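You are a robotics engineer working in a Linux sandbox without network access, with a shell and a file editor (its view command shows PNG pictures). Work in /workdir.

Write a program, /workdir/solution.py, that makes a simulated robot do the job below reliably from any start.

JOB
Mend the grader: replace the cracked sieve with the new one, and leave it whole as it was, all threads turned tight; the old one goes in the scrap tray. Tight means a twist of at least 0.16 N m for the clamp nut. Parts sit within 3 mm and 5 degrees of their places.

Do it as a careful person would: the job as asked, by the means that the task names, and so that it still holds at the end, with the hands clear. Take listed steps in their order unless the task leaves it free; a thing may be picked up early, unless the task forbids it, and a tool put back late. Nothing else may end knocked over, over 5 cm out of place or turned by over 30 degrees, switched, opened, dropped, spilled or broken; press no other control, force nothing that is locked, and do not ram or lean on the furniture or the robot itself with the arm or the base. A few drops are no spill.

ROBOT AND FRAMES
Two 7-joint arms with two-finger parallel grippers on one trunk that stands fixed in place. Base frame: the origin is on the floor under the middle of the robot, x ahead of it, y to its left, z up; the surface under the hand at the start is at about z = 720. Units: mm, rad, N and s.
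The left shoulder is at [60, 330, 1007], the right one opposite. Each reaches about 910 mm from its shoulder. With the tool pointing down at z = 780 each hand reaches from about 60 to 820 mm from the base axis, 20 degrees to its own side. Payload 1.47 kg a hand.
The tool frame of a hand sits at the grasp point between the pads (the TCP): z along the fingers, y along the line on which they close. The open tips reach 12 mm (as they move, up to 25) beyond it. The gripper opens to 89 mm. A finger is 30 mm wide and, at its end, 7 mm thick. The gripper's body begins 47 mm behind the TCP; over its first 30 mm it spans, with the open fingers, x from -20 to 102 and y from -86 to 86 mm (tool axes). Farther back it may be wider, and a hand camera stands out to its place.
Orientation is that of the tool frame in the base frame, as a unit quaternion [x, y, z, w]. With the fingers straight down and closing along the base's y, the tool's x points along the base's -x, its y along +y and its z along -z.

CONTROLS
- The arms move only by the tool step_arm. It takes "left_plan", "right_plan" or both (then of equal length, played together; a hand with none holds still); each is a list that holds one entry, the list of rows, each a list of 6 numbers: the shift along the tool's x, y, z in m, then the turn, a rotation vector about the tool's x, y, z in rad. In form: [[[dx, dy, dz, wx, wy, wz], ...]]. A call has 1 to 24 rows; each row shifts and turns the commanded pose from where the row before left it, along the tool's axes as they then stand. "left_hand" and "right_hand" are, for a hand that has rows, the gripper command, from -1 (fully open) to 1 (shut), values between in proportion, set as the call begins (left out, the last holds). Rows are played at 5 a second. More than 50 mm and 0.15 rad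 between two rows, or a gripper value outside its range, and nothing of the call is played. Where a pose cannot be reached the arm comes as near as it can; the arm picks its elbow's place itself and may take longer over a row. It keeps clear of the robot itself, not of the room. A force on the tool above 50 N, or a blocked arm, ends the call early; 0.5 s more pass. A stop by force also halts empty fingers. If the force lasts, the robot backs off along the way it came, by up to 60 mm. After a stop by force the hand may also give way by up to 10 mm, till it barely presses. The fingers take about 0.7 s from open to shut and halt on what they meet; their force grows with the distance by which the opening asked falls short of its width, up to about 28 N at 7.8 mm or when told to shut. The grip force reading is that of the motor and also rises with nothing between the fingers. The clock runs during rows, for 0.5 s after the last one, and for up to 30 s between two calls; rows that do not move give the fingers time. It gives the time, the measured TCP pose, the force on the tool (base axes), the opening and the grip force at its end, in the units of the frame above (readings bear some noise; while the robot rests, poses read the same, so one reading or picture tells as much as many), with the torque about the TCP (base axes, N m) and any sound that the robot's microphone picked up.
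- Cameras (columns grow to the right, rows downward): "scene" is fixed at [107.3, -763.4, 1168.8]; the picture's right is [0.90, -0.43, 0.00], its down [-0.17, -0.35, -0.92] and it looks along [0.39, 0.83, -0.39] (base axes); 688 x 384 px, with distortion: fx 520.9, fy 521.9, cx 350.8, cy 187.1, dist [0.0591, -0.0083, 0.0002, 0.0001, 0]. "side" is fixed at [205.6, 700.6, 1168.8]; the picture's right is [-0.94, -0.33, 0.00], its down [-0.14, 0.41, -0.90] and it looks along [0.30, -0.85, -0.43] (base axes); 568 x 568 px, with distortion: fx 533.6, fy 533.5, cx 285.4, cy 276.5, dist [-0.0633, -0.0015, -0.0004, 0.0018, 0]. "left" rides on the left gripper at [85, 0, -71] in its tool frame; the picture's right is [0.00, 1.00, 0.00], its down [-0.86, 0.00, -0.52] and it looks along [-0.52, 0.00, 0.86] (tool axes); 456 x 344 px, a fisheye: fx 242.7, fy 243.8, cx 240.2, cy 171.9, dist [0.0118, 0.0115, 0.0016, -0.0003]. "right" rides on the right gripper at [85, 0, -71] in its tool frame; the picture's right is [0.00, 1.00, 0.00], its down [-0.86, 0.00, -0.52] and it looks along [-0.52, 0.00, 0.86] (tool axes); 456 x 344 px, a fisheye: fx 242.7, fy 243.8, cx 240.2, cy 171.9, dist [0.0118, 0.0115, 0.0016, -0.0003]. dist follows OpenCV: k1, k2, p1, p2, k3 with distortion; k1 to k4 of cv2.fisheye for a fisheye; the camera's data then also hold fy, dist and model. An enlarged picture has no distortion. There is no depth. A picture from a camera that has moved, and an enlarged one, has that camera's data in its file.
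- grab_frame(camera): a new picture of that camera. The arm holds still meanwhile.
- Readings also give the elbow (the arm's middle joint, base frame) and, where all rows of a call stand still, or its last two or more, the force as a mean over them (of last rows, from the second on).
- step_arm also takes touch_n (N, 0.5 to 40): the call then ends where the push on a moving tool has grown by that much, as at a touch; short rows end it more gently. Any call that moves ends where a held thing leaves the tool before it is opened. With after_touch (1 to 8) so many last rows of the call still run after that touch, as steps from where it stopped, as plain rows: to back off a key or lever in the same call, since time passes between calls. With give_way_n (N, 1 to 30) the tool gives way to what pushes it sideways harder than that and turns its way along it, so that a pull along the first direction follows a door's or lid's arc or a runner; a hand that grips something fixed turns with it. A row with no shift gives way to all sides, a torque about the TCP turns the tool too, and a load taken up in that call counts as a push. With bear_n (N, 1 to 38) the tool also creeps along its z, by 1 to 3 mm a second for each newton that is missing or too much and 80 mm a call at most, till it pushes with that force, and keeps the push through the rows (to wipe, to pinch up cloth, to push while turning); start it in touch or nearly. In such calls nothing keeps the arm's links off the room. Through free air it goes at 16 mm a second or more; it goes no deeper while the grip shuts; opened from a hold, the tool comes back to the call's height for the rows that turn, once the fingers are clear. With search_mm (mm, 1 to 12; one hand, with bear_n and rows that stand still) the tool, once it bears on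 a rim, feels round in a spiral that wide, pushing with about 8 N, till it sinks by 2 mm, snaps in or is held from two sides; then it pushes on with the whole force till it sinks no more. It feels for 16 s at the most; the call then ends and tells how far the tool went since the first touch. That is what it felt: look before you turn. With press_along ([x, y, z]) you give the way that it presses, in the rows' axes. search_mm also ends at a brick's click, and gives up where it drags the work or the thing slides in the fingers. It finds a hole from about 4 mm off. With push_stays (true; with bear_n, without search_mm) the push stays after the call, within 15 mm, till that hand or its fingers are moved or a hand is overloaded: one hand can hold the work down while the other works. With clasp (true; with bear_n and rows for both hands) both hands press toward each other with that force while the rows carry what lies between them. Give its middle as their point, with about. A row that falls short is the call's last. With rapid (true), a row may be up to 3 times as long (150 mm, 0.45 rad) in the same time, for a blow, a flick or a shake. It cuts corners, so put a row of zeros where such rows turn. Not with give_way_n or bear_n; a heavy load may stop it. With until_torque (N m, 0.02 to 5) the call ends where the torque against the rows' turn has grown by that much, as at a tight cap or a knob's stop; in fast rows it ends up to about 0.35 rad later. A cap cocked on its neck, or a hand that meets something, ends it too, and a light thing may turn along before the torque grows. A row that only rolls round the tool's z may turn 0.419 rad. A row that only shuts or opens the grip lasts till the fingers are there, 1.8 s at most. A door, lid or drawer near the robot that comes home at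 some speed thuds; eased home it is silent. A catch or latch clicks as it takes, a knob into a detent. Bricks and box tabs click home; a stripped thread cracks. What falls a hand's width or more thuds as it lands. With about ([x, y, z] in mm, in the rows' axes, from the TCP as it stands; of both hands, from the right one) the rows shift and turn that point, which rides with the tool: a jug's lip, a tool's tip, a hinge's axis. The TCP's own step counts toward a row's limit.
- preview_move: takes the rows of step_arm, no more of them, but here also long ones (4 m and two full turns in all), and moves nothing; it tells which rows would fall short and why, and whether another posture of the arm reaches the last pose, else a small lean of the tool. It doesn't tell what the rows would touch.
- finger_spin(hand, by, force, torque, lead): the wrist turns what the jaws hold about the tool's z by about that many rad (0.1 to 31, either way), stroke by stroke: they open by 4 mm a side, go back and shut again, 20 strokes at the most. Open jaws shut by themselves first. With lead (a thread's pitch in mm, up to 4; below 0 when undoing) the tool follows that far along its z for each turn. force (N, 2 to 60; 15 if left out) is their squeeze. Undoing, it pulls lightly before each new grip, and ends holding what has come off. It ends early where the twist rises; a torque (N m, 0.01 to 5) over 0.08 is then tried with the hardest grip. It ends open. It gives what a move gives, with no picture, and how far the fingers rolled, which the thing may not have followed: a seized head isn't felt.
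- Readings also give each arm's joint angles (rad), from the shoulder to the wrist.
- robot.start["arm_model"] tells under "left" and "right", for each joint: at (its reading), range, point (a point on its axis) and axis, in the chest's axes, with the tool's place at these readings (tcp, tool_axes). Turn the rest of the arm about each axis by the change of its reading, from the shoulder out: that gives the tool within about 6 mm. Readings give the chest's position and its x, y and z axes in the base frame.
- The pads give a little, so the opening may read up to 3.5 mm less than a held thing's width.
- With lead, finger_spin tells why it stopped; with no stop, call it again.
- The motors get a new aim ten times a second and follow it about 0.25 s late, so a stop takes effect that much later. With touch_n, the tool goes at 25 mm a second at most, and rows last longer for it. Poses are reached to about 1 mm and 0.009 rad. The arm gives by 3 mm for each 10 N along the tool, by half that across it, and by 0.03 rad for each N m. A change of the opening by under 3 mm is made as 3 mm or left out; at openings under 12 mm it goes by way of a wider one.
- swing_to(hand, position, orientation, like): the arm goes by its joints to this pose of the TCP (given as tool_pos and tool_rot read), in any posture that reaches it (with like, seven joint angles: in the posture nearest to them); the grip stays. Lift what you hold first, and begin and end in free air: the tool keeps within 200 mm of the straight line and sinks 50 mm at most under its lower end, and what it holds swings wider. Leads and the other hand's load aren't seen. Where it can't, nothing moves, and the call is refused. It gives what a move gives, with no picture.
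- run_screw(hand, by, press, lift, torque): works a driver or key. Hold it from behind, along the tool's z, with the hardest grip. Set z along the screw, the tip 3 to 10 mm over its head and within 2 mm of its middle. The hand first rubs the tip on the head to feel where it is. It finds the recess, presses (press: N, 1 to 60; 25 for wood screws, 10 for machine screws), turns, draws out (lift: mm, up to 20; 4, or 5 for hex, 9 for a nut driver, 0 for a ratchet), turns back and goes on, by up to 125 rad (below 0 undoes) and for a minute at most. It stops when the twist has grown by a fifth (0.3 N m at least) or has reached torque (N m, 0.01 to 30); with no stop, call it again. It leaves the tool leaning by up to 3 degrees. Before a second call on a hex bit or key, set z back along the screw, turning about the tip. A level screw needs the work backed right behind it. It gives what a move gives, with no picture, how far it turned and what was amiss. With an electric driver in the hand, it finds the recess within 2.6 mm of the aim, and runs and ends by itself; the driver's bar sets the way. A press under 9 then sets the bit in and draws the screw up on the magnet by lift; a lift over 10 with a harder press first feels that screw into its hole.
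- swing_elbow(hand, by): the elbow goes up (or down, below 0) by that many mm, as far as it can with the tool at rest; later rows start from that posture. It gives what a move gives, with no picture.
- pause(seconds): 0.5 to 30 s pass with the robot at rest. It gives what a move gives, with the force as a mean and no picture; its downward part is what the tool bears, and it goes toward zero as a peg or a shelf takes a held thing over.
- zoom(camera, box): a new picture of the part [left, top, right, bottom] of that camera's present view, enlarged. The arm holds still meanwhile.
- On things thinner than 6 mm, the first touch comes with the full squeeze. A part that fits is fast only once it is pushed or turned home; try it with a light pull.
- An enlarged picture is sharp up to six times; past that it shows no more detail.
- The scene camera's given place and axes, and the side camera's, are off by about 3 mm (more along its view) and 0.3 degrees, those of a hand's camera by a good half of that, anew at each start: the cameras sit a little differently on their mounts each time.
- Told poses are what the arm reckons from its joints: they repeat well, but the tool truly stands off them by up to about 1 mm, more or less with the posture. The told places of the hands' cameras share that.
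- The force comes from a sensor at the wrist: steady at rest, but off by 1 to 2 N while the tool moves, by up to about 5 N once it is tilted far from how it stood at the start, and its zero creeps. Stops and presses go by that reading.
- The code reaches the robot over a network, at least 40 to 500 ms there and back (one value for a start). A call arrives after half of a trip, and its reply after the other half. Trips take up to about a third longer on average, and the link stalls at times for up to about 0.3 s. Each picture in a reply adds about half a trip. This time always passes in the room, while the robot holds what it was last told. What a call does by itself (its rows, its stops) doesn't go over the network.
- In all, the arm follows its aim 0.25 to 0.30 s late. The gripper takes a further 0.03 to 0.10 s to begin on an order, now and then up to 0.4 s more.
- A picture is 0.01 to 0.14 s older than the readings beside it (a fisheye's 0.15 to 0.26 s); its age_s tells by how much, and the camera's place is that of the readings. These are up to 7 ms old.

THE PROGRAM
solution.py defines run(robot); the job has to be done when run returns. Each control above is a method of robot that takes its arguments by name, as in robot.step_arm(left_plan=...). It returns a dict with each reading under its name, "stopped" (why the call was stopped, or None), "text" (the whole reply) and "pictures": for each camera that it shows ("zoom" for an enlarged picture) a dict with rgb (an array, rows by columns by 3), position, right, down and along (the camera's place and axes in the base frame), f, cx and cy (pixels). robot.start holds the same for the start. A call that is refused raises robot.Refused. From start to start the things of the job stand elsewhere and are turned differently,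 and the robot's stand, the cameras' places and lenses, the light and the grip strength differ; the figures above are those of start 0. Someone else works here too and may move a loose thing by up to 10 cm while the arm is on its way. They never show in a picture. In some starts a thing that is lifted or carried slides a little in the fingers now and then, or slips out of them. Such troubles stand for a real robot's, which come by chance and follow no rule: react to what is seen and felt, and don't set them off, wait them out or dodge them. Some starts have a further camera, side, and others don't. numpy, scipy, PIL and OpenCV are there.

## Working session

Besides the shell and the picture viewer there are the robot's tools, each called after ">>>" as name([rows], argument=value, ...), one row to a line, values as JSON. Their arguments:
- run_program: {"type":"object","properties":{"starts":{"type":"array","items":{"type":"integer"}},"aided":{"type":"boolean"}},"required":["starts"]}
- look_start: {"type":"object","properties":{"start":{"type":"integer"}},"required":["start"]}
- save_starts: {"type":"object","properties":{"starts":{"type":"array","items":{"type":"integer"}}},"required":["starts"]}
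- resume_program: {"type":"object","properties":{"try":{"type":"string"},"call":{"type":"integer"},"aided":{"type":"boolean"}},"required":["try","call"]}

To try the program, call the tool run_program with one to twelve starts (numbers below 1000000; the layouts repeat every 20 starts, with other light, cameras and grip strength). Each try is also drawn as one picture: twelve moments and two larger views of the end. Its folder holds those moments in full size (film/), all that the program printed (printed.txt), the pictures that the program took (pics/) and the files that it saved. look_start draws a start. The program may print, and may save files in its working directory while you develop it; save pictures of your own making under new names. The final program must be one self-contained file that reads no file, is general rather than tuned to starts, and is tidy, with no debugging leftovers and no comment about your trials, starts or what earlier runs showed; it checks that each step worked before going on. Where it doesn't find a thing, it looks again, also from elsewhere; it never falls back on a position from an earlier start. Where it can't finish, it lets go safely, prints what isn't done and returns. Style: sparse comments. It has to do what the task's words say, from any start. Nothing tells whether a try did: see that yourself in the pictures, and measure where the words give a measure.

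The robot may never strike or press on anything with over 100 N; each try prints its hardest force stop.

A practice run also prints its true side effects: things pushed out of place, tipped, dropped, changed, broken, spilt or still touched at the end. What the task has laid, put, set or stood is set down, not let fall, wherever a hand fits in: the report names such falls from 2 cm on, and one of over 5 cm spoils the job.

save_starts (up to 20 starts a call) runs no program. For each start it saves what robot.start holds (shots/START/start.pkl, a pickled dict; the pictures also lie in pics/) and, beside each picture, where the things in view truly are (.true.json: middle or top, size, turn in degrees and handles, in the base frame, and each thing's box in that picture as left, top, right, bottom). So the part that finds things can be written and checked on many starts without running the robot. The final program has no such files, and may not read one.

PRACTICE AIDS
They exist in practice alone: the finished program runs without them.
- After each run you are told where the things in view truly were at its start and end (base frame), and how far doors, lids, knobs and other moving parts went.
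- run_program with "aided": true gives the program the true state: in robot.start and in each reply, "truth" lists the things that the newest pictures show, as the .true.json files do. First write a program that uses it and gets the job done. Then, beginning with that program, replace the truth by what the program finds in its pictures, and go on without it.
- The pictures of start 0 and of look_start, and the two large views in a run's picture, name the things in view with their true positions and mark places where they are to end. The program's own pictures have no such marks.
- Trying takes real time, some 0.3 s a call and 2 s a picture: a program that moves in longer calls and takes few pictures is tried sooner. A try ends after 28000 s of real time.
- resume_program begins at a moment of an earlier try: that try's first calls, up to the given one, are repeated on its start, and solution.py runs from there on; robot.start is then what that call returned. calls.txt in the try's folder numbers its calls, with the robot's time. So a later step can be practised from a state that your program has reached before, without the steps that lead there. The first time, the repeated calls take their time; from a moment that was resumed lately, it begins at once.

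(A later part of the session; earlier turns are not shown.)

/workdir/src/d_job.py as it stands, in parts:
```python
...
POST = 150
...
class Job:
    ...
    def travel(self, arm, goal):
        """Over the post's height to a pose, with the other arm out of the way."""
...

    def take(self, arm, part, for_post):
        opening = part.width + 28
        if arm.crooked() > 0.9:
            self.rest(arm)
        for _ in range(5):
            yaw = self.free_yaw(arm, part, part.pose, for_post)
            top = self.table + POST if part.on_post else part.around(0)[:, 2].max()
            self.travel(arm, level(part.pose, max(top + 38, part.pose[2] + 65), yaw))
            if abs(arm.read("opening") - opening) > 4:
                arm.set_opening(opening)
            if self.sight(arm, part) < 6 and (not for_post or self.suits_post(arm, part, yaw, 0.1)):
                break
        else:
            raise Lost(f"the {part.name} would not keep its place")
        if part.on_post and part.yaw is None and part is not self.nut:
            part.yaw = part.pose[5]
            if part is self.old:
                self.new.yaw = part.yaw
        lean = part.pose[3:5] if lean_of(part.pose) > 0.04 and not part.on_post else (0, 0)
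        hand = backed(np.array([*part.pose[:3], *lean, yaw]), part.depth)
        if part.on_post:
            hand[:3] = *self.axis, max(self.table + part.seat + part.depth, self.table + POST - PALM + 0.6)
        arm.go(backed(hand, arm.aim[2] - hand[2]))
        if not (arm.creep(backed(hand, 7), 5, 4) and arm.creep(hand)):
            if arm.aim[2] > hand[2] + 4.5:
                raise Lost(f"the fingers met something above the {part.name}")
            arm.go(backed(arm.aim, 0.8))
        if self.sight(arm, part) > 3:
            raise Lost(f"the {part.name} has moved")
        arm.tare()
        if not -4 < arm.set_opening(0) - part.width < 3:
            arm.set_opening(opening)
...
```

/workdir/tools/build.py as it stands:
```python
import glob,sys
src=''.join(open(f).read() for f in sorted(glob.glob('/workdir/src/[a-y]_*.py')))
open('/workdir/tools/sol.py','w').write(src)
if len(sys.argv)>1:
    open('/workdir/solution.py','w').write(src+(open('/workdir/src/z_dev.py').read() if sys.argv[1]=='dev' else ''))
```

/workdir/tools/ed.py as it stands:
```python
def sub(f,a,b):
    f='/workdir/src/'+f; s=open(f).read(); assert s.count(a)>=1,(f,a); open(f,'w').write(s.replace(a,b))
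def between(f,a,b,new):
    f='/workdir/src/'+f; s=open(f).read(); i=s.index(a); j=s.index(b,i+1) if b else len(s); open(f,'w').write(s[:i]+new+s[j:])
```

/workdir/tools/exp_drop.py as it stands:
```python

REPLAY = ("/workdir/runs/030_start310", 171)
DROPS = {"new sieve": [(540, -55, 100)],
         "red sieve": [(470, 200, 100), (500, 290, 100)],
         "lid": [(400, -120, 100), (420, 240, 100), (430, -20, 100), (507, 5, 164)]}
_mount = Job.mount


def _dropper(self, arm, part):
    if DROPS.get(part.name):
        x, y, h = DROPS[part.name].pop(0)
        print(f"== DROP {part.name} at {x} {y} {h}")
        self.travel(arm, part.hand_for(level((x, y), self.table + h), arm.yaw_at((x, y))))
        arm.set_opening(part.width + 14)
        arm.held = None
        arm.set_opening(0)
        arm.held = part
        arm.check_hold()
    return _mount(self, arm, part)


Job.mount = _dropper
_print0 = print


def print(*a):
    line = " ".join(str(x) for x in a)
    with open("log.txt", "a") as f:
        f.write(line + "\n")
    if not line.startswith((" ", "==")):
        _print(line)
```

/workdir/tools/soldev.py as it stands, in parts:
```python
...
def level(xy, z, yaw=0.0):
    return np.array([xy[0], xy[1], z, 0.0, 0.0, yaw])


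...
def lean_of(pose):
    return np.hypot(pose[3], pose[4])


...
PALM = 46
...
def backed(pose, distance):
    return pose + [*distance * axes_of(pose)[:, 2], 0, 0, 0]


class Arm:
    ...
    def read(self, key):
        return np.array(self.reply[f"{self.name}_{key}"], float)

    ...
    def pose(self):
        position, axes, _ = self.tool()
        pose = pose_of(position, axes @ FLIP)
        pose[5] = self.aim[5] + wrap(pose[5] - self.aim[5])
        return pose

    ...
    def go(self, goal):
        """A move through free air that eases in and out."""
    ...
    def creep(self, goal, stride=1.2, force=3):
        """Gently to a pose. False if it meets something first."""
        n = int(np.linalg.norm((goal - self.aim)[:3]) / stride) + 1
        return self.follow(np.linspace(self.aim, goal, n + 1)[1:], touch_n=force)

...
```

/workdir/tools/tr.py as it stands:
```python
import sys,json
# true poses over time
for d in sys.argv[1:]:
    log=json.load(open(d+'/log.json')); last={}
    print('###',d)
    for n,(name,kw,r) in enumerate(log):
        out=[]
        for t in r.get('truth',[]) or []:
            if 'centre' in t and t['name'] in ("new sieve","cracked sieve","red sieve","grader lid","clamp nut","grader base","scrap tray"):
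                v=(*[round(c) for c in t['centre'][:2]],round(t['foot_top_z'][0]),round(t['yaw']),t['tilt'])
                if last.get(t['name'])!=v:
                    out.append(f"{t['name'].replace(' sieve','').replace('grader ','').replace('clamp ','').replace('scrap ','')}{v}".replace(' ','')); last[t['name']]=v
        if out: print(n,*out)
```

```bash
cd /workdir; sed -n '/DROP/,$p' runs/032_start310/log.txt | grep -E "DROP|Looking|fit_fallen|STOP|best_fit LID" | grep -v "best_fit.*share 0.[0-4]" | cut -c1-140 | head -80; python tools/tr.py runs/032_start310 | awk '$1>170' | grep -oE "^[0-9]+|(lid|tray|cracked)\([^)]*\)" | tr '\n' ' ' | sed -E 's/([0-9]+ )+([0-9]+ )/\2/g' | cut -c1-1800
```

```text
== DROP new sieve at 540 -55 100
Looking again: the new sieve has left the fingers.
 #182 fit_fallen YELLOW [548.45 -85.32 719.63 | 0.0 0.0 0.0] -> [546.67 -85.69 718.92 | -0.1 -0.4 -0.0] share 0.79
== DROP red sieve at 470 200 100
Looking again: the red sieve has left the fingers.
 #226 fit_fallen RED [459.81 183.74 719.63 | 0.0 0.0 0.0] -> [458.96 185.04 740.38 | 19.2 -15.2 0.0] share 0.95
== DROP red sieve at 500 290 100
Looking again: the red sieve has left the fingers.
 #249 fit_fallen RED [508.06 285.74 719.63 | 0.0 0.0 0.0] -> [499.14 290.82 747.37 | -0.1 3.6 0.0] share 0.99
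   #266 t512.0 l 11r {'touch_n': 3} p[506.8, 50.3, 840.8] F[-0.9, -0.4, 0.3] T0.0 o18.4 j1.676 STOP 
 #276 best_fit LID [398.09 -44.38 719.81 | 0.0 0.0 -7.4] -> [395.96 -46.33 719.75 | -0.2 0.2 -7.4] share 1.00
 #276 best_fit LID [396.09 -46.38 719.81 | -0.2 0.2 -7.4] -> [395.96 -46.32 719.75 | -0.2 0.2 -7.4] share 1.00
 #280 best_fit LID [397.96 -46.33 719.75 | 0.0 0.0 -7.4] -> [395.86 -46.60 719.86 | -0.1 0.1 -7.4] share 1.00
 #280 best_fit LID [395.96 -46.33 719.75 | -0.2 0.2 -7.4] -> [395.84 -46.60 719.88 | -0.1 0.2 -7.4] share 1.00
== DROP lid at 400 -120 100
Looking again: the lid has left the fingers.
 #294 fit_fallen LID [397.96 -136.26 719.63 | 0.0 0.0 0.0] -> [393.94 -136.91 730.56 | -9.3 10.1 -0.0] share 1.00
 #299 best_fit LID [393.94 -136.91 730.56 | -9.3 10.1 -21.2] -> [393.86 -137.13 730.99 | -8.7 9.6 -21.2] share 0.92
 #303 best_fit LID [397.86 -137.13 730.99 | 0.0 0.0 -21.2] -> [394.81 -136.15 734.82 | -4.2 4.7 -21.2] share 0.59
 #303 best_fit LID [393.86 -137.13 730.99 | -8.7 9.6 -21.2] -> [393.61 -137.29 731.11 | -8.8 9.7 -21.2] share 0.86
== DROP lid at 420 240 100
Looking again: the lid has left the fingers.
 #316 fit_fallen LID [411.50 219.99 719.63 | 0.0 0.0 0.0] -> [409.20 225.33 740.77 | -11.9 -19.8 -0.0] share 0.98
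Looking again: the lid is not where it was.
 #325 fit_fallen LID [411.20 219.33 719.63 | 0.0 0.0 0.0] -> [408.76 225.16 740.63 | -11.8 -19.1 0.0] share 0.97
 #328 best_fit LID [410.76 227.16 740.63 | 0.0 0.0 -1.7] -> [408.07 225.02 736.47 | 4.5 -4.8 -1.7] share 0.55
   #330 t626.4 l 10r {'touch_n': 4} p[405.5, 220.9, 782.2] F[-0.6, -0.7, 0.1] T-0.02 o58.3 j-1.951 STOP 
Looking again: the fingers met something above the lid.
 #335 fit_fallen LID [410.07 221.02 719.63 | 0.0 0.0 0.0] -> [408.76 225.19 740.42 | -12.3 -19.5 -0.0] share 1.00
 #338 best_fit LID [418.76 225.19 740.42 | 0.0 0.0 -1.7] -> [408.96 223.46 736.75 | 4.3 -3.6 -1.7] share 0.58
   #341 t645.5 l 6r {'touch_n': 3} p[406.6, 220.2, 778.6] F[-1.4, -0.8, -0.1] T-0.02 o58.3 j-1.6 STOP 
Looking again: the fingers met something above the lid.
 #346 fit_fallen LID [410.96 219.46 719.63 | 0.0 0.0 0.0] -> [408.58 224.80 740.20 | -11.7 -19.2 0.0] share 1.00
Looking again: the lid is not where it was.
 #354 fit_fallen LID [408.58 220.80 719.63 | 0.0 0.0 0.0] -> [408.72 224.78 740.18 | -11.7 -19.3 -0.0] share 1.00
Looking again: the lid is not where it was.
 #366 fit_fallen LID [398.25 200.14 719.63 | 0.0 0.0 0.0] -> [397.30 199.94 718.39 | -0.6 0.2 0.0] share 1.00
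 #369 best_fit LID [399.30 201.94 718.39 | 0.0 0.0 -1.7] -> [397.47 200.01 719.95 | -0.3 0.3 -1.7] share 0.92
 #369 best_fit LID [397.30 199.94 718.39 | -0.6 0.2 -1.7] -> [397.44 199.99 720.02 | -0.3 0.3 -1.7] share 0.92
 #373 best_fit LID [399.47 202.01 719.95 | 0.0 0.0 -1.7] -> [397.32 200.13 720.13 | -0.5 0.4 -1.7] share 0.89
 #373 best_fit LID [397.47 200.01 719.95 | -0.3 0.3 -1.7] -> [397.33 200.11 720.18 | -0.5 0.4 -1.7] share 0.90
== DROP lid at 430 -20 100
Looking again: the lid has left the fingers.
 #389 fit_fallen LID [431.44 -28.06 719.63 | 0.0 0.0 0.0] -> [429.32 -28.94 725.23 | 4.8 -6.1 -0.0] share 1.00
 #394 best_fit LID [429.32 -28.94 725.23 | 0.0 0.0 -45.7] -> [429.14 -28.99 726.34 | 5.4 -5.5 -45.7] share 0.99
 #394 best_fit LID [429.32 -28.94 725.23 | 4.8 -6.1 -45.7] -> [429.16 -28.97 726.22 | 5.5 -5.7 -45.7] share 1.00
 #398 best_fit LID [429.16 -28.97 726.22 | 0.0 0.0 -45.7] -> [428.94 -28.91 726.68 | 5.2 -5.5 -45.7] share 0.95
 #398 best_fit LID [429.16 -28.97 726.22 | 5.5 -5.7 -45.7] -> [428.94 -28.91 726.66 | 5.3 -5.5 -45.7] share 0.97
== DROP lid at 507 5 164
Looking again: the lid has left the fingers.
 #412 fit_fallen LID [513.94 -165.45 719.63 | 0.0 0.0 0.0] -> [510.54 -164.73 732.47 | -3.5 -36.4 -0.0] share 1.00
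 #420 fit_fallen LID [512.94 -164.45 719.63 | 0.0 0.0 0.0] -> [510.73 -164.73 732.20 | -2.4 -36.9 0.0] share 1.00
 #426 fit_fallen LID [512.94 -165.45 719.63 | 0.0 0.0 0.0] -> [510.37 -164.45 731.99 | -4.2 -36.9 -0.0] share 1.00
 #430 fit_fallen LID [511.94 -164.45 719.63 | 0.0 0.0 0.0] -> [509.64 -164.55 729.12 | 2.3 10.0 -0.0] share 0.68
 #438 fit_fallen LID [511.94 -162.45 719.63 | 0.0 0.0 0.0] -> [509.59 -165.03 729.48 | -0.7 10.2 -0.0] share 0.66
219 cracked(500,294,724,-80,0) 220 cracked(504,291,724,-80,0) tray(498,293,720,-127,0) 242 cracked(503,291,724,-80,0) 282 lid(397,-46,884,-97,0) 283 lid(400,-120,883,-110,0) 284 lid(400,-120,819,-111,0) 285 lid(396,-135,714,-107,13) 304 lid(396,-134,714,-107,13) 305 lid(400,-131,739,-107,13) 306 lid(401,-132,868,-107,13) 307 lid(419,240,884,-88,1) 308 lid(420,240,820,-88,0) 309 lid(405,219,708,-92,26) 330 lid(406,219,708,-92,26) cracked(504,291,724,-80,0) 331 lid(405,219,708,-92,25) 359 lid(398,201,720,-108,0) cracked(504,292,724,-81,0) tray(499,294,720,-127,0) 374 lid(398,200,720,-108,0) 375 lid(397,200,883,-108,0) 376 lid(430,-21,883,-152,1) 377 lid(432,-22,812,-150,13) 378 lid(427,-23,771,-147,27) 379 lid(430,-20,779,-146,28) 380 lid(428,-30,717,-141,8) 381 lid(428,-30,718,-141,8) 400 lid(426,-32,744,-141,8) 401 lid(426,-32,876,-141,8) 402 lid(508,4,883,171,0) 403 lid(478,-135,708,-141,125) 
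```

```bash
cd /workdir; python - <<'EOF'
import sys; sys.path.insert(0,'tools')
from ed import *
sub('d_job.py','''    def take(self, arm, part, for_post):''','''    def approach(self, part, yaw):
        """The hand's pose for taking a part, and how far back from there it hovers."""
        if part.on_post:
            z = max(part.seat + part.depth, POST - PALM + 0.6)
            return level(self.axis, self.table + z, yaw), max(POST + 38, part.pose[2] - self.table + 65) - z
        lean = part.pose[3:5] if lean_of(part.pose) > 0.04 else (0, 0)
        return backed(np.array([*part.pose[:3], *lean, yaw]), part.depth), 65 - part.depth

    def take(self, arm, part, for_post):''')
between('d_job.py','''            top = self.table + POST if part.on_post else''','''            if abs(arm.read("opening") - opening) > 4:''','''            self.travel(arm, backed(*self.approach(part, yaw)))
''')
between('d_job.py','''        lean = part.pose[3:5] if lean_of(part.pose) > 0.04 and not''','''        if not (arm.creep(backed(hand, 7)''','''        hand, gap = self.approach(part, yaw)
        arm.go(backed(hand, gap))
''')
s=open('tools/exp_drop.py').read()
i=s.index('DROPS = '); j=s.index('_mount = ')
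s=s[:i]+'''DROPS = {"new sieve": [(400, 60, 100), (520, -60, 100)],
         "red sieve": [(470, 200, 100), (400, -90, 100), (575, 220, 100)],
         "lid": [(420, 240, 100), (520, 200, 100), (385, -165, 100), (585, 160, 100)]}
'''+s[j:]
open('tools/exp_drop.py','w').write(s)
EOF
python tools/build.py dev; cp solution.py tools/soldev.py; cat tools/exp_drop.py >> solution.py; grep -n -A42 "def take" src/d_job.py
```

```text
401:    def take(self, arm, part, for_post):
402-        opening = part.width + 28
403-        if arm.crooked() > 0.9:
404-            self.rest(arm)
405-        for _ in range(5):
406-            yaw = self.free_yaw(arm, part, part.pose, for_post)
407-            self.travel(arm, backed(*self.approach(part, yaw)))
408-            if abs(arm.read("opening") - opening) > 4:
409-                arm.set_opening(opening)
410-            if self.sight(arm, part) < 6 and (not for_post or self.suits_post(arm, part, yaw, 0.1)):
411-                break
412-        else:
413-            raise Lost(f"the {part.name} would not keep its place")
414-        if part.on_post and part.yaw is None and part is not self.nut:
415-            part.yaw = part.pose[5]
416-            if part is self.old:
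417-                self.new.yaw = part.yaw
418-        hand, gap = self.approach(part, yaw)
419-        arm.go(backed(hand, gap))
420-        if not (arm.creep(backed(hand, 7), 5, 4) and arm.creep(hand)):
421-            if arm.aim[2] > hand[2] + 4.5:
422-                raise Lost(f"the fingers met something above the {part.name}")
423-            arm.go(backed(arm.aim, 0.8))
424-        if self.sight(arm, part) > 3:
425-            raise Lost(f"the {part.name} has moved")
426-        arm.tare()
427-        if not -4 < arm.set_opening(0) - part.width < 3:
428-            arm.set_opening(opening)
429-            raise Lost(f"the fingers did not get the {part.name}")
430-        part.note_grip(arm.pose())
431-        arm.held = part
432-        if part.on_post:
433-            if part is self.nut:
434-                self.unscrew(arm)
435-            self.draw_off(arm, part)
436-        elif lean_of(hand):
437-            arm.go(backed(arm.aim, 25))
438-        part.on_post = False
439-
440-    def draw_off(self, arm, part):
441-        """Up the post. After a jolt it goes on slowly, unless the grader hangs on the part."""
442-        clear = arm.aim[2] + POST - part.seat + 8
443-        for z, stride in ((arm.aim[2] + 7, 1.5), (clear, 5), (clear, 1.5), (clear, 1.5)):
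```

>>> resume_program(try="030_start310", call=171, aided=true)

```text
start 310: the program ran to its end; ended at 1050 s after 362 calls; force stops 0; side effects: none; picture: runs/033_start310/film.png
truly, at the start (base frame, mm): green sieve middle [507.0, 50.0, 759.0], turned -90.0 degrees; blue sieve middle [507.0, 50.0, 780.0], turned -90.0 degrees; new sieve middle [508.0, -163.0, 733.0], turned 131.0 degrees; red sieve middle [507.0, 50.0, 822.0], turned -90.0 degrees; grader lid middle [507.0, 50.0, 844.0], turned -90.0 degrees; clamp nut middle [507.0, 50.0, 869.0], turned -90.0 degrees; cracked sieve middle [507.0, 50.0, 801.0], turned -90.0 degrees; scrap tray top [497.0, 294.0, 724.0], turned -126.0 degrees; grader base middle [507.0, 50.0, 795.0], turned -90.0 degrees; red plug middle [394.0, -296.0, 726.0], turned 0.0 degrees; blue plug middle [488.0, -324.0, 726.0], turned 0.0 degrees; scrap tray middle [497.0, 294.0, 737.0], turned -126.0 degrees; black plug middle [347.0, -406.0, 726.0], turned 0.0 degrees; spindle middle [597.0, 475.0, 765.0], turned -90.0 degrees
truly, at the end (base frame, mm): green sieve middle [507.0, 50.0, 759.0], turned -90.0 degrees; blue sieve middle [508.0, 50.0, 780.0], turned -90.0 degrees; new sieve middle [507.0, 50.0, 801.0], turned -89.0 degrees; red sieve middle [507.0, 49.0, 822.0], turned -91.0 degrees; grader lid middle [507.0, 49.0, 844.0], turned -93.0 degrees; clamp nut middle [507.0, 50.0, 868.0], turned 26.0 degrees; cracked sieve middle [500.0, 292.0, 737.0], turned -80.0 degrees; scrap tray top [496.0, 295.0, 724.0], turned -127.0 degrees; black plug middle [347.0, -406.0, 726.0], turned 0.0 degrees; thumb nut middle [447.0, 480.0, 728.0], turned -90.0 degrees; green plug middle [441.0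, -496.0, 726.0], turned 0.0 degrees; red plug middle [394.0, -296.0, 726.0], turned 0.0 degrees; thumb nut middle [447.0, 560.0, 728.0], turned -90.0 degrees; blue plug middle [488.0, -324.0, 726.0], turned 0.0 degrees; spindle middle [597.0, 475.0, 765.0], turned -90.0 degrees; scrap tray middle [496.0, 295.0, 737.0], turned -127.0 degrees
Looking again: the new sieve has left the fingers.
Looking again: the new sieve has left the fingers.
Looking again: the red sieve has left the fingers.
Looking again: the red sieve has left the fingers.
Looking again: the red sieve has left the fingers.
Looking again: the lid is not where it was.
Looking again: the lid has left the fingers.
Looking again: the lid has left the fingers.
Looking again: the lid has left the fingers.
Looking again: the right arm can't reach [585. 160. 920.].
The grader is mended.
```

```bash
cd /workdir; sed -n '/DROP/,$p' runs/033_start310/log.txt | grep -E "DROP|fit_fallen|Looking.*(where|met|get)" | sed -E 's/\[[^]]*\] ->//' | cut -c1-110; python tools/build.py dev; cp solution.py tools/soldev.py; rm -rf src_033; cp -r src src_033
```

```text
== DROP new sieve at 400 60 100
 #183 fit_fallen YELLOW  [386.48 62.13 736.23 | 20.0 -0.4 -0.0] share 0.96
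== DROP new sieve at 520 -60 100
 #204 fit_fallen YELLOW  [522.68 -62.60 723.83 | 9.3 6.2 -0.0] share 0.71
== DROP red sieve at 470 200 100
 #249 fit_fallen RED  [464.91 178.96 739.71 | 18.5 -14.8 0.0] share 0.95
== DROP red sieve at 400 -90 100
 #274 fit_fallen RED  [399.53 -91.46 745.88 | 7.9 1.0 -0.0] share 0.88
== DROP red sieve at 575 220 100
 #296 fit_fallen RED  [576.09 218.03 740.75 | 15.3 20.8 -0.0] share 1.00
Looking again: the lid is not where it was.
 #329 fit_fallen LID  [397.91 -68.68 718.45 | -0.6 -0.5 0.0] share 0.97
== DROP lid at 420 240 100
 #349 fit_fallen LID  [387.48 203.04 718.67 | -0.6 0.2 -0.0] share 1.00
== DROP lid at 520 200 100
 #369 fit_fallen LID  [539.68 169.36 737.96 | 17.8 13.5 0.0] share 0.92
== DROP lid at 385 -165 100
 #393 fit_fallen LID  [387.98 -177.57 730.11 | 11.9 1.6 -0.0] share 0.97
== DROP lid at 585 160 100
 #421 fit_fallen LID  [381.04 -25.44 718.67 | -0.8 0.2 0.0] share 1.00
```

>>> run_program(starts=[316,313,400,403,404,405,406,411,412,414,418,419], aided=true)

```text
start 316: the program ran to its end; ended at 660 s after 354 calls; force stops 0; side effects: none; picture: runs/034_start316/film.png
truly, at the start (base frame, mm): green sieve middle [507.0, -50.0, 759.0], turned -90.0 degrees; blue sieve middle [507.0, -50.0, 780.0], turned -90.0 degrees; new sieve middle [595.0, -231.0, 733.0], turned 118.0 degrees; red sieve middle [507.0, -50.0, 822.0], turned -90.0 degrees; grader lid middle [507.0, -50.0, 844.0], turned -90.0 degrees; clamp nut middle [507.0, -50.0, 869.0], turned -90.0 degrees; cracked sieve middle [507.0, -50.0, 801.0], turned -90.0 degrees; scrap tray top [519.0, 187.0, 724.0], turned -77.0 degrees; blue plug middle [488.0, -424.0, 726.0], turned 0.0 degrees; red plug middle [394.0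, -396.0, 726.0], turned 0.0 degrees; grader base middle [507.0, -50.0, 795.0], turned -90.0 degrees; black plug middle [347.0, -506.0, 726.0], turned 0.0 degrees; scrap tray middle [519.0, 187.0, 737.0], turned -77.0 degrees; green plug middle [441.0, -597.0, 726.0], turned 0.0 degrees
truly, at the end (base frame, mm): green sieve middle [507.0, -50.0, 759.0], turned -90.0 degrees; blue sieve middle [507.0, -50.0, 780.0], turned -90.0 degrees; new sieve middle [507.0, -50.0, 801.0], turned -89.0 degrees; red sieve middle [507.0, -50.0, 822.0], turned -90.0 degrees; grader lid middle [507.0, -51.0, 844.0], turned -90.0 degrees; clamp nut middle [507.0, -50.0, 868.0], turned 69.0 degrees; cracked sieve middle [521.0, 187.0, 737.0], turned -91.0 degrees; scrap tray top [519.0, 187.0, 724.0], turned -77.0 degrees; scrap tray middle [519.0, 187.0, 737.0], turned -77.0 degrees; spindle middle [597.0, 375.0, 765.0], turned -90.0 degrees; thumb nut middle [447.0, 380.0, 728.0], turned -90.0 degrees; red plug middle [394.0, -396.0, 726.0], turned 0.0 degrees; black plug middle [347.0, -506.0, 726.0], turned 0.0 degrees; die block middle [597.0, 415.0, 738.0], turned -90.0 degrees; blue plug middle [488.0, -424.0, 726.0], turned 0.0 degrees; thumb nut middle [447.0, 460.0, 728.0], turned -90.0 degrees
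Stopped: the scrap tray was not found.
Not done: cracked sieve to the tray

start 313: the program ran to its end; ended at 786 s after 377 calls; force stops 0; side effects: none; picture: runs/034_start313/film.png
truly, at the start (base frame, mm): green sieve middle [557.0, 0.0, 759.0], turned -90.0 degrees; blue sieve middle [557.0, 0.0, 780.0], turned -90.0 degrees; new sieve middle [466.0, -209.0, 733.0], turned -142.0 degrees; red sieve middle [557.0, 0.0, 822.0], turned -90.0 degrees; grader lid middle [557.0, 0.0, 844.0], turned -90.0 degrees; clamp nut middle [557.0, 0.0, 869.0], turned -90.0 degrees; cracked sieve middle [557.0, 0.0, 801.0], turned -90.0 degrees; scrap tray top [506.0, 197.0, 724.0], turned -102.0 degrees; scrap tray middle [506.0, 197.0, 737.0], turned -102.0 degrees; red plug middle [444.0, -346.0, 726.0], turned 0.0 degrees; grader base middle [557.0, 0.0, 795.0], turned -90.0 degrees; blue plug middle [538.0, -374.0, 726.0], turned 0.0 degrees; thumb nut middle [497.0, 430.0, 728.0], turned -90.0 degrees; spindle middle [647.0, 425.0, 765.0], turned -90.0 degrees; black plug middle [397.0, -456.0, 726.0], turned 0.0 degrees
truly, at the end (base frame, mm): green sieve middle [557.0, 0.0, 759.0], turned -90.0 degrees; blue sieve middle [557.0, 0.0, 780.0], turned -90.0 degrees; new sieve middle [558.0, -1.0, 801.0], turned -91.0 degrees; red sieve middle [558.0, 0.0, 822.0], turned -90.0 degrees; grader lid middle [558.0, 0.0, 844.0], turned -91.0 degrees; clamp nut middle [557.0, 0.0, 868.0], turned 24.0 degrees; cracked sieve middle [507.0, 199.0, 737.0], turned -77.0 degrees; scrap tray top [506.0, 197.0, 724.0], turned -102.0 degrees; black plug middle [397.0, -456.0, 726.0], turned 0.0 degrees; red plug middle [444.0, -346.0, 726.0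], turned 0.0 degrees; thumb nut middle [497.0, 430.0, 728.0], turned -90.0 degrees; thumb nut middle [497.0, 510.0, 728.0], turned -90.0 degrees; green plug middle [491.0, -547.0, 726.0], turned 0.0 degrees; blue plug middle [538.0, -374.0, 726.0], turned 0.0 degrees; spindle middle [647.0, 425.0, 765.0], turned -90.0 degrees; scrap tray middle [506.0, 197.0, 737.0], turned -102.0 degrees
Looking again: the new sieve has left the fingers.
Looking again: the new sieve is not where it was.
The grader is mended.

start 400: the program ran to its end; ended at 644 s after 350 calls; force stops 0; side effects: none; picture: runs/034_start400/film.png
truly, at the start (base frame, mm): green sieve middle [507.0, -100.0, 759.0], turned -90.0 degrees; blue sieve middle [507.0, -100.0, 780.0], turned -90.0 degrees; new sieve middle [407.0, -279.0, 733.0], turned 169.0 degrees; red sieve middle [507.0, -100.0, 822.0], turned -90.0 degrees; grader lid middle [507.0, -100.0, 844.0], turned -90.0 degrees; clamp nut middle [507.0, -100.0, 869.0], turned -90.0 degrees; cracked sieve middle [507.0, -100.0, 801.0], turned -90.0 degrees; scrap tray top [424.0, 149.0, 724.0], turned -106.0 degrees; red plug middle [394.0, -446.0, 726.0], turned 0.0 degrees; blue plug middle [488.0, -474.0, 726.0], turned 0.0 degrees; grader base middle [507.0, -100.0, 795.0], turned -90.0 degrees; scrap tray middle [424.0, 149.0, 737.0], turned -106.0 degrees; black plug middle [347.0, -556.0, 726.0], turned 0.0 degrees; green plug middle [441.0, -647.0, 726.0], turned 0.0 degrees; thumb nut middle [447.0, 330.0, 728.0], turned -90.0 degrees; spindle middle [597.0, 325.0, 765.0], turned -90.0 degrees
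truly, at the end (base frame, mm): green sieve middle [507.0, -100.0, 759.0], turned -90.0 degrees; blue sieve middle [507.0, -100.0, 780.0], turned -90.0 degrees; new sieve middle [507.0, -101.0, 801.0], turned -89.0 degrees; red sieve middle [507.0, -100.0, 822.0], turned -90.0 degrees; grader lid middle [507.0, -100.0, 844.0], turned -93.0 degrees; clamp nut middle [507.0, -100.0, 868.0], turned 38.0 degrees; cracked sieve middle [428.0, 150.0, 737.0], turned -65.0 degrees; scrap tray top [424.0, 149.0, 724.0], turned -106.0 degrees; red plug middle [394.0, -446.0, 726.0], turned 0.0 degrees; thumb nut middle [447.0, 410.0, 728.0], turned -90.0 degrees; black plug middle [347.0, -556.0, 726.0], turned 0.0 degrees; thumb nut middle [447.0, 330.0, 728.0], turned -90.0 degrees; blue plug middle [488.0, -474.0, 726.0], turned 0.0 degrees; spindle middle [597.0, 325.0, 765.0], turned -90.0 degrees; cup die middle [597.0, 410.0, 756.0], turned -90.0 degrees; green plug middle [441.0, -647.0, 726.0], turned 0.0 degrees
Looking again: the lid has left the fingers.
Looking again: the lid is not where it was.
The grader is mended.

start 403: the program ran to its end; ended at 672 s after 338 calls; force stops 0; side effects: none; picture: runs/034_start403/film.png
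truly, at the start (base frame, mm): green sieve middle [507.0, 100.0, 759.0], turned -90.0 degrees; blue sieve middle [507.0, 100.0, 780.0], turned -90.0 degrees; new sieve middle [420.0, -80.0, 733.0], turned -98.0 degrees; red sieve middle [507.0, 100.0, 822.0], turned -90.0 degrees; grader lid middle [507.0, 100.0, 844.0], turned -90.0 degrees; clamp nut middle [507.0, 100.0, 869.0], turned -90.0 degrees; cracked sieve middle [507.0, 100.0, 801.0], turned -90.0 degrees; scrap tray top [504.0, 317.0, 724.0], turned -56.0 degrees; scrap tray middle [504.0, 317.0, 737.0], turned -56.0 degrees; grader base middle [507.0, 100.0, 795.0], turned -90.0 degrees; red plug middle [394.0, -246.0, 726.0], turned 0.0 degrees; blue plug middle [488.0, -274.0, 726.0], turned 0.0 degrees; black plug middle [347.0, -356.0, 726.0], turned 0.0 degrees; spindle middle [597.0, 525.0, 765.0], turned -90.0 degrees
truly, at the end (base frame, mm): green sieve middle [508.0, 101.0, 759.0], turned -89.0 degrees; blue sieve middle [507.0, 101.0, 780.0], turned -89.0 degrees; new sieve middle [508.0, 101.0, 801.0], turned -88.0 degrees; red sieve middle [508.0, 100.0, 822.0], turned -88.0 degrees; grader lid middle [508.0, 101.0, 844.0], turned -89.0 degrees; clamp nut middle [508.0, 101.0, 868.0], turned 20.0 degrees; cracked sieve middle [508.0, 317.0, 737.0], turned -83.0 degrees; scrap tray top [504.0, 317.0, 724.0], turned -56.0 degrees; black plug middle [347.0, -356.0, 726.0], turned 0.0 degrees; green plug middle [441.0, -446.0, 726.0], turned 0.0 degrees; thumb nut middle [447.0, 530.0, 728.0], turned -90.0 degrees; red plug middle [394.0, -246.0, 726.0], turned 0.0 degrees; scrap tray middle [504.0, 317.0, 737.0], turned -56.0 degrees; thumb nut middle [447.0, 610.0, 728.0], turned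 -90.0 degrees; blue plug middle [488.0, -274.0, 726.0], turned 0.0 degrees; spindle middle [597.0, 525.0, 765.0], turned -90.0 degrees
Looking again: the red sieve has left the fingers.
Looking again: the red sieve is not where it was.
The grader is mended.

start 404: the program ran to its end; ended at 663 s after 358 calls; force stops 0; side effects: none; picture: runs/034_start404/film.png
truly, at the start (base frame, mm): green sieve middle [607.0, 50.0, 759.0], turned -90.0 degrees; blue sieve middle [607.0, 50.0, 780.0], turned -90.0 degrees; new sieve middle [560.0, -116.0, 733.0], turned 122.0 degrees; red sieve middle [607.0, 50.0, 822.0], turned -90.0 degrees; grader lid middle [607.0, 50.0, 844.0], turned -90.0 degrees; clamp nut middle [607.0, 50.0, 869.0], turned -90.0 degrees; cracked sieve middle [607.0, 50.0, 801.0], turned -90.0 degrees; scrap tray top [586.0, 278.0, 724.0], turned -119.0 degrees; scrap tray middle [586.0, 278.0, 737.0], turned -119.0 degrees; thumb nut middle [547.0, 480.0, 728.0], turned -90.0 degrees; grader base middle [607.0, 50.0, 795.0], turned -90.0 degrees; red plug middle [494.0, -296.0, 726.0], turned 0.0 degrees; spindle middle [697.0, 475.0, 765.0], turned -90.0 degrees; blue plug middle [588.0, -324.0, 726.0], turned 0.0 degrees; black plug middle [447.0, -406.0, 726.0], turned 0.0 degrees; thumb nut middle [547.0, 560.0, 728.0], turned -90.0 degrees
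truly, at the end (base frame, mm): green sieve middle [609.0, 52.0, 759.0], turned -91.0 degrees; blue sieve middle [609.0, 52.0, 780.0], turned -91.0 degrees; new sieve middle [608.0, 53.0, 801.0], turned -90.0 degrees; red sieve middle [609.0, 52.0, 822.0], turned -92.0 degrees; grader lid middle [609.0, 52.0, 844.0], turned -91.0 degrees; clamp nut middle [609.0, 52.0, 868.0], turned 71.0 degrees; cracked sieve middle [588.0, 281.0, 737.0], turned -75.0 degrees; scrap tray top [586.0, 278.0, 724.0], turned -119.0 degrees; black plug middle [447.0, -406.0, 726.0], turned 0.0 degrees; red plug middle [494.0, -296.0, 726.0], turned 0.0 degrees; thumb nut middle [547.0, 480.0, 728.0], turned -90.0 degrees; green plug middle [541.0, -497.0, 726.0], turned 0.0 degrees; thumb nut middle [547.0, 560.0, 728.0], turned -90.0 degrees; blue plug middle [588.0, -324.0, 726.0], turned 0.0 degrees; scrap tray middle [586.0, 278.0, 737.0], turned -119.0 degrees; spindle middle [697.0, 475.0, 765.0], turned -90.0 degrees
Looking again: the clamp nut has left the fingers.
Looking again: the red sieve has left the fingers.
The grader is mended.

start 405: the program ran to its end; ended at 734 s after 381 calls; force stops 0; side effects: none; picture: runs/034_start405/film.png
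truly, at the start (base frame, mm): green sieve middle [607.0, -100.0, 759.0], turned -90.0 degrees; blue sieve middle [607.0, -100.0, 780.0], turned -90.0 degrees; new sieve middle [586.0, -285.0, 733.0], turned -95.0 degrees; red sieve middle [607.0, -100.0, 822.0], turned -90.0 degrees; grader lid middle [607.0, -100.0, 844.0], turned -90.0 degrees; clamp nut middle [607.0, -100.0, 869.0], turned -90.0 degrees; cracked sieve middle [607.0, -100.0, 801.0], turned -90.0 degrees; scrap tray top [616.0, 163.0, 724.0], turned -95.0 degrees; scrap tray middle [616.0, 163.0, 737.0], turned -95.0 degrees; grader base middle [607.0, -100.0, 795.0], turned -90.0 degrees; thumb nut middle [547.0, 330.0, 728.0], turned -90.0 degrees; red plug middle [494.0, -446.0, 726.0], turned 0.0 degrees; spindle middle [697.0, 325.0, 765.0], turned -90.0 degrees
truly, at the end (base frame, mm): green sieve middle [607.0, -100.0, 759.0], turned -90.0 degrees; blue sieve middle [607.0, -100.0, 780.0], turned -89.0 degrees; new sieve middle [607.0, -100.0, 801.0], turned -89.0 degrees; red sieve middle [608.0, -100.0, 822.0], turned -91.0 degrees; grader lid middle [607.0, -100.0, 844.0], turned -90.0 degrees; clamp nut middle [607.0, -100.0, 868.0], turned 46.0 degrees; cracked sieve middle [618.0, 166.0, 737.0], turned -54.0 degrees; scrap tray top [616.0, 163.0, 724.0], turned -95.0 degrees; red plug middle [494.0, -446.0, 726.0], turned 0.0 degrees; black plug middle [447.0, -556.0, 726.0], turned 0.0 degrees; thumb nut middle [547.0, 410.0, 728.0], turned -90.0 degrees; thumb nut middle [547.0, 330.0, 728.0], turned -90.0 degrees; blue plug middle [588.0, -474.0, 726.0], turned 0.0 degrees; green plug middle [541.0, -647.0, 726.0], turned 0.0 degrees; spindle middle [697.0, 325.0, 765.0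], turned -90.0 degrees; cup die middle [697.0, 410.0, 756.0], turned -90.0 degrees
Looking again: the cracked sieve has left the fingers.
Looking again: the cracked sieve has left the fingers.
Looking again: the red sieve has left the fingers.
The grader is mended.

start 406: the program ran to its end; ended at 668 s after 332 calls; force stops 0; side effects: none; picture: runs/034_start406/film.png
truly, at the start (base frame, mm): green sieve middle [557.0, -50.0, 759.0], turned -90.0 degrees; blue sieve middle [557.0, -50.0, 780.0], turned -90.0 degrees; new sieve middle [526.0, -248.0, 733.0], turned -154.0 degrees; red sieve middle [557.0, -50.0, 822.0], turned -90.0 degrees; grader lid middle [557.0, -50.0, 844.0], turned -90.0 degrees; clamp nut middle [557.0, -50.0, 869.0], turned -90.0 degrees; cracked sieve middle [557.0, -50.0, 801.0], turned -90.0 degrees; scrap tray top [480.0, 197.0, 724.0], turned -109.0 degrees; scrap tray middle [480.0, 197.0, 737.0], turned -109.0 degrees; red plug middle [444.0, -396.0, 726.0], turned 0.0 degrees; blue plug middle [538.0, -424.0, 726.0], turned 0.0 degrees; grader base middle [557.0, -50.0, 795.0], turned -90.0 degrees
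truly, at the end (base frame, mm): green sieve middle [557.0, -50.0, 759.0], turned -90.0 degrees; blue sieve middle [556.0, -50.0, 780.0], turned -90.0 degrees; new sieve middle [556.0, -50.0, 801.0], turned -90.0 degrees; red sieve middle [557.0, -50.0, 822.0], turned -89.0 degrees; grader lid middle [557.0, -50.0, 844.0], turned -91.0 degrees; clamp nut middle [557.0, -50.0, 868.0], turned 50.0 degrees; cracked sieve middle [480.0, 199.0, 737.0], turned -71.0 degrees; scrap tray top [480.0, 197.0, 724.0], turned -109.0 degrees; black plug middle [397.0, -506.0, 726.0], turned 0.0 degrees; red plug middle [444.0, -396.0, 726.0], turned 0.0 degrees; thumb nut middle [497.0, 460.0, 728.0], turned -90.0 degrees; thumb nut middle [497.0, 380.0, 728.0], turned -90.0 degrees; blue plug middle [538.0, -424.0, 726.0], turned 0.0 degrees; green plug middle [491.0, -597.0, 726.0], turned 0.0 degrees; spindle middle [647.0, 375.0, 765.0], turned -90.0 degrees; scrap tray middle [480.0, 197.0, 737.0], turned -109.0 degrees
Looking again: the red sieve is not where it was.
The grader is mended.

start 411: the program ran to its end; ended at 768 s after 330 calls; force stops 0; side effects: none; picture: runs/034_start411/film.png
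truly, at the start (base frame, mm): green sieve middle [507.0, 0.0, 759.0], turned -90.0 degrees; blue sieve middle [507.0, 0.0, 780.0], turned -90.0 degrees; new sieve middle [438.0, -189.0, 733.0], turned 100.0 degrees; red sieve middle [507.0, 0.0, 822.0], turned -90.0 degrees; grader lid middle [507.0, 0.0, 844.0], turned -90.0 degrees; clamp nut middle [507.0, 0.0, 869.0], turned -90.0 degrees; cracked sieve middle [507.0, 0.0, 801.0], turned -90.0 degrees; scrap tray top [560.0, 235.0, 724.0], turned -50.0 degrees; grader base middle [507.0, 0.0, 795.0], turned -90.0 degrees; red plug middle [394.0, -346.0, 726.0], turned 0.0 degrees; blue plug middle [488.0, -374.0, 726.0], turned 0.0 degrees; scrap tray middle [560.0, 235.0, 737.0], turned -50.0 degrees; spindle middle [597.0, 425.0, 765.0], turned -90.0 degrees; thumb nut middle [447.0, 430.0, 728.0], turned -90.0 degrees
truly, at the end (base frame, mm): green sieve middle [507.0, 0.0, 759.0], turned -90.0 degrees; blue sieve middle [507.0, 0.0, 780.0], turned -90.0 degrees; new sieve middle [506.0, 0.0, 801.0], turned -90.0 degrees; red sieve middle [507.0, 0.0, 822.0], turned -91.0 degrees; grader lid middle [507.0, 0.0, 844.0], turned -91.0 degrees; clamp nut middle [507.0, 0.0, 868.0], turned 29.0 degrees; cracked sieve middle [562.0, 237.0, 737.0], turned -65.0 degrees; scrap tray top [560.0, 235.0, 724.0], turned -50.0 degrees; black plug middle [347.0, -456.0, 726.0], turned 0.0 degrees; red plug middle [394.0, -346.0, 726.0], turned 0.0 degrees; thumb nut middle [447.0, 430.0, 728.0], turned -90.0 degrees; thumb nut middle [447.0, 510.0, 728.0], turned -90.0 degrees; green plug middle [441.0, -547.0, 726.0], turned 0.0 degrees; blue plug middle [488.0, -374.0, 726.0], turned 0.0 degrees; spindle middle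 [597.0, 425.0, 765.0], turned -90.0 degrees; cup die middle [597.0, 510.0, 756.0], turned -90.0 degrees
Looking again: the new sieve is not where it was.
The grader is mended.

start 412: the program ran to its end; ended at 581 s after 317 calls; force stops 0; side effects: none; picture: runs/034_start412/film.png
truly, at the start (base frame, mm): green sieve middle [507.0, -100.0, 759.0], turned -90.0 degrees; blue sieve middle [507.0, -100.0, 780.0], turned -90.0 degrees; new sieve middle [518.0, -316.0, 733.0], turned -112.0 degrees; red sieve middle [507.0, -100.0, 822.0], turned -90.0 degrees; grader lid middle [507.0, -100.0, 844.0], turned -90.0 degrees; clamp nut middle [507.0, -100.0, 869.0], turned -90.0 degrees; cracked sieve middle [507.0, -100.0, 801.0], turned -90.0 degrees; scrap tray top [462.0, 112.0, 724.0], turned -72.0 degrees; scrap tray middle [462.0, 112.0, 737.0], turned -72.0 degrees; grader base middle [507.0, -100.0, 795.0], turned -90.0 degrees; spindle middle [597.0, 325.0, 765.0], turned -90.0 degrees; thumb nut middle [447.0, 330.0, 728.0], turned -90.0 degrees; red plug middle [394.0, -446.0, 726.0], turned 0.0 degrees; die block middle [597.0, 365.0, 738.0], turned -90.0 degrees; blue plug middle [488.0, -474.0, 726.0], turned 0.0 degrees; thumb nut middle [447.0, 410.0, 728.0], turned -90.0 degrees
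truly, at the end (base frame, mm): green sieve middle [507.0, -100.0, 759.0], turned -90.0 degrees; blue sieve middle [507.0, -100.0, 780.0], turned -91.0 degrees; new sieve middle [506.0, -100.0, 801.0], turned -89.0 degrees; red sieve middle [507.0, -100.0, 822.0], turned -90.0 degrees; grader lid middle [507.0, -101.0, 844.0], turned -90.0 degrees; clamp nut middle [507.0, -100.0, 868.0], turned 47.0 degrees; cracked sieve middle [465.0, 110.0, 737.0], turned -71.0 degrees; scrap tray top [462.0, 112.0, 724.0], turned -72.0 degrees; red plug middle [394.0, -446.0, 726.0], turned 0.0 degrees; thumb nut middle [447.0, 410.0, 728.0], turned -90.0 degrees; black plug middle [347.0, -556.0, 726.0], turned 0.0 degrees; thumb nut middle [447.0, 330.0, 728.0], turned -90.0 degrees; blue plug middle [488.0, -474.0, 726.0], turned 0.0 degrees; spindle middle [597.0, 325.0, 765.0], turned -90.0 degrees; cup die middle [597.0, 410.0, 756.0], turned -90.0 degrees; green plug middle [441.0, -647.0, 726.0], turned 0.0 degrees
The grader is mended.

start 414: the program ran to its end; ended at 640 s after 318 calls; force stops 0; side effects: none; picture: runs/034_start414/film.png
truly, at the start (base frame, mm): green sieve middle [507.0, -50.0, 759.0], turned -90.0 degrees; blue sieve middle [507.0, -50.0, 780.0], turned -90.0 degrees; new sieve middle [483.0, -259.0, 733.0], turned -73.0 degrees; red sieve middle [507.0, -50.0, 822.0], turned -90.0 degrees; grader lid middle [507.0, -50.0, 844.0], turned -90.0 degrees; clamp nut middle [507.0, -50.0, 869.0], turned -90.0 degrees; cracked sieve middle [507.0, -50.0, 801.0], turned -90.0 degrees; scrap tray top [576.0, 130.0, 724.0], turned -97.0 degrees; grader base middle [507.0, -50.0, 795.0], turned -90.0 degrees;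 red plug middle [394.0, -396.0, 726.0], turned 0.0 degrees; scrap tray middle [576.0, 130.0, 737.0], turned -97.0 degrees; blue plug middle [488.0, -424.0, 726.0], turned 0.0 degrees; thumb nut middle [447.0, 380.0, 728.0], turned -90.0 degrees; spindle middle [597.0, 375.0, 765.0], turned -90.0 degrees
truly, at the end (base frame, mm): green sieve middle [507.0, -50.0, 759.0], turned -90.0 degrees; blue sieve middle [507.0, -50.0, 780.0], turned -90.0 degrees; new sieve middle [507.0, -51.0, 801.0], turned -90.0 degrees; red sieve middle [507.0, -50.0, 822.0], turned -90.0 degrees; grader lid middle [507.0, -50.0, 844.0], turned -91.0 degrees; clamp nut middle [507.0, -50.0, 868.0], turned 48.0 degrees; cracked sieve middle [578.0, 132.0, 737.0], turned -71.0 degrees; scrap tray top [576.0, 130.0, 724.0], turned -97.0 degrees; red plug middle [394.0, -396.0, 726.0], turned 0.0 degrees; black plug middle [347.0, -506.0, 726.0], turned 0.0 degrees; thumb nut middle [447.0, 460.0, 728.0], turned -90.0 degrees; thumb nut middle [447.0, 380.0, 728.0], turned -90.0 degrees; blue plug middle [488.0, -424.0, 726.0], turned 0.0 degrees; green plug middle [441.0, -597.0, 726.0], turned 0.0 degrees; spindle middle [597.0, 375.0, 765.0], turned -90.0 degrees; cup die middle [597.0, 460.0, 756.0], turned -90.0 degrees
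The grader is mended.

start 418: the program ran to its end; ended at 686 s after 348 calls; force stops 0; side effects: none; picture: runs/034_start418/film.png
truly, at the start (base frame, mm): green sieve middle [557.0, -50.0, 759.0], turned -90.0 degrees; blue sieve middle [557.0, -50.0, 780.0], turned -90.0 degrees; new sieve middle [542.0, -239.0, 733.0], turned -141.0 degrees; red sieve middle [557.0, -50.0, 822.0], turned -90.0 degrees; grader lid middle [557.0, -50.0, 844.0], turned -90.0 degrees; clamp nut middle [557.0, -50.0, 869.0], turned -90.0 degrees; cracked sieve middle [557.0, -50.0, 801.0], turned -90.0 degrees; scrap tray top [634.0, 168.0, 724.0], turned -100.0 degrees; scrap tray middle [634.0, 168.0, 737.0], turned -100.0 degrees; grader base middle [557.0, -50.0, 795.0], turned -90.0 degrees; red plug middle [444.0, -396.0, 726.0], turned 0.0 degrees; blue plug middle [538.0, -424.0, 726.0], turned 0.0 degrees; spindle middle [647.0, 375.0, 765.0], turned -90.0 degrees; thumb nut middle [497.0, 380.0, 728.0], turned -90.0 degrees; black plug middle [397.0, -506.0, 726.0], turned 0.0 degrees
truly, at the end (base frame, mm): green sieve middle [557.0, -50.0, 759.0], turned -90.0 degrees; blue sieve middle [557.0, -50.0, 780.0], turned -90.0 degrees; new sieve middle [556.0, -50.0, 801.0], turned -91.0 degrees; red sieve middle [557.0, -50.0, 822.0], turned -91.0 degrees; grader lid middle [557.0, -50.0, 844.0], turned -93.0 degrees; clamp nut middle [557.0, -50.0, 868.0], turned 26.0 degrees; cracked sieve middle [636.0, 169.0, 737.0], turned -78.0 degrees; scrap tray top [634.0, 168.0, 724.0], turned -100.0 degrees; black plug middle [397.0, -506.0, 726.0], turned 0.0 degrees; red plug middle [444.0, -396.0, 726.0], turned 0.0 degrees; thumb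 nut middle [497.0, 460.0, 728.0], turned -90.0 degrees; thumb nut middle [497.0, 380.0, 728.0], turned -90.0 degrees; blue plug middle [538.0, -424.0, 726.0], turned 0.0 degrees; green plug middle [491.0, -597.0, 726.0], turned 0.0 degrees; spindle middle [647.0, 375.0, 765.0], turned -90.0 degrees; cup die middle [647.0, 460.0, 756.0], turned -90.0 degrees
Looking again: the new sieve has left the fingers.
Looking again: the new sieve is not where it was.
The grader is mended.

start 419: the program ran to its end; ended at 608 s after 321 calls; force stops 0; side effects: none; picture: runs/034_start419/film.png
truly, at the start (base frame, mm): green sieve middle [507.0, -50.0, 759.0], turned -90.0 degrees; blue sieve middle [507.0, -50.0, 780.0], turned -90.0 degrees; new sieve middle [440.0, -228.0, 733.0], turned 122.0 degrees; red sieve middle [507.0, -50.0, 822.0], turned -90.0 degrees; grader lid middle [507.0, -50.0, 844.0], turned -90.0 degrees; clamp nut middle [507.0, -50.0, 869.0], turned -90.0 degrees; cracked sieve middle [507.0, -50.0, 801.0], turned -90.0 degrees; scrap tray top [427.0, 127.0, 724.0], turned -94.0 degrees; scrap tray middle [427.0, 127.0, 737.0], turned -94.0 degrees; grader base middle [507.0, -50.0, 795.0], turned -90.0 degrees; blue plug middle [488.0, -424.0, 726.0], turned 0.0 degrees; red plug middle [394.0, -396.0, 726.0], turned 0.0 degrees; spindle middle [597.0, 375.0, 765.0], turned -90.0 degrees; leaflet middle [759.0, -57.0, 853.0], turned -79.0 degrees; black plug middle [347.0, -506.0, 726.0], turned 0.0 degrees; thumb nut middle [447.0, 380.0, 728.0], turned -90.0 degrees
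truly, at the end (base frame, mm): green sieve middle [507.0, -50.0, 759.0], turned -90.0 degrees; blue sieve middle [507.0, -50.0, 780.0], turned -90.0 degrees; new sieve middle [507.0, -51.0, 801.0], turned -91.0 degrees; red sieve middle [507.0, -51.0, 822.0], turned -90.0 degrees; grader lid middle [507.0, -50.0, 844.0], turned -91.0 degrees; clamp nut middle [507.0, -50.0, 868.0], turned 48.0 degrees; cracked sieve middle [430.0, 129.0, 737.0], turned -79.0 degrees; scrap tray top [427.0, 127.0, 724.0], turned -94.0 degrees; red plug middle [394.0, -396.0, 726.0], turned 0.0 degrees; black plug middle [347.0, -506.0, 726.0], turned 0.0 degrees; thumb nut middle [447.0, 460.0, 728.0], turned -90.0 degrees; thumb nut middle [447.0, 380.0, 728.0], turned -90.0 degrees; blue plug middle [488.0, -424.0, 726.0], turned 0.0 degrees; green plug middle [441.0, -597.0, 726.0], turned 0.0 degrees; spindle middle [597.0, 375.0, 765.0], turned -90.0 degrees; cup die middle [597.0, 460.0, 756.0], turned -90.0 degrees
The grader is mended.
```

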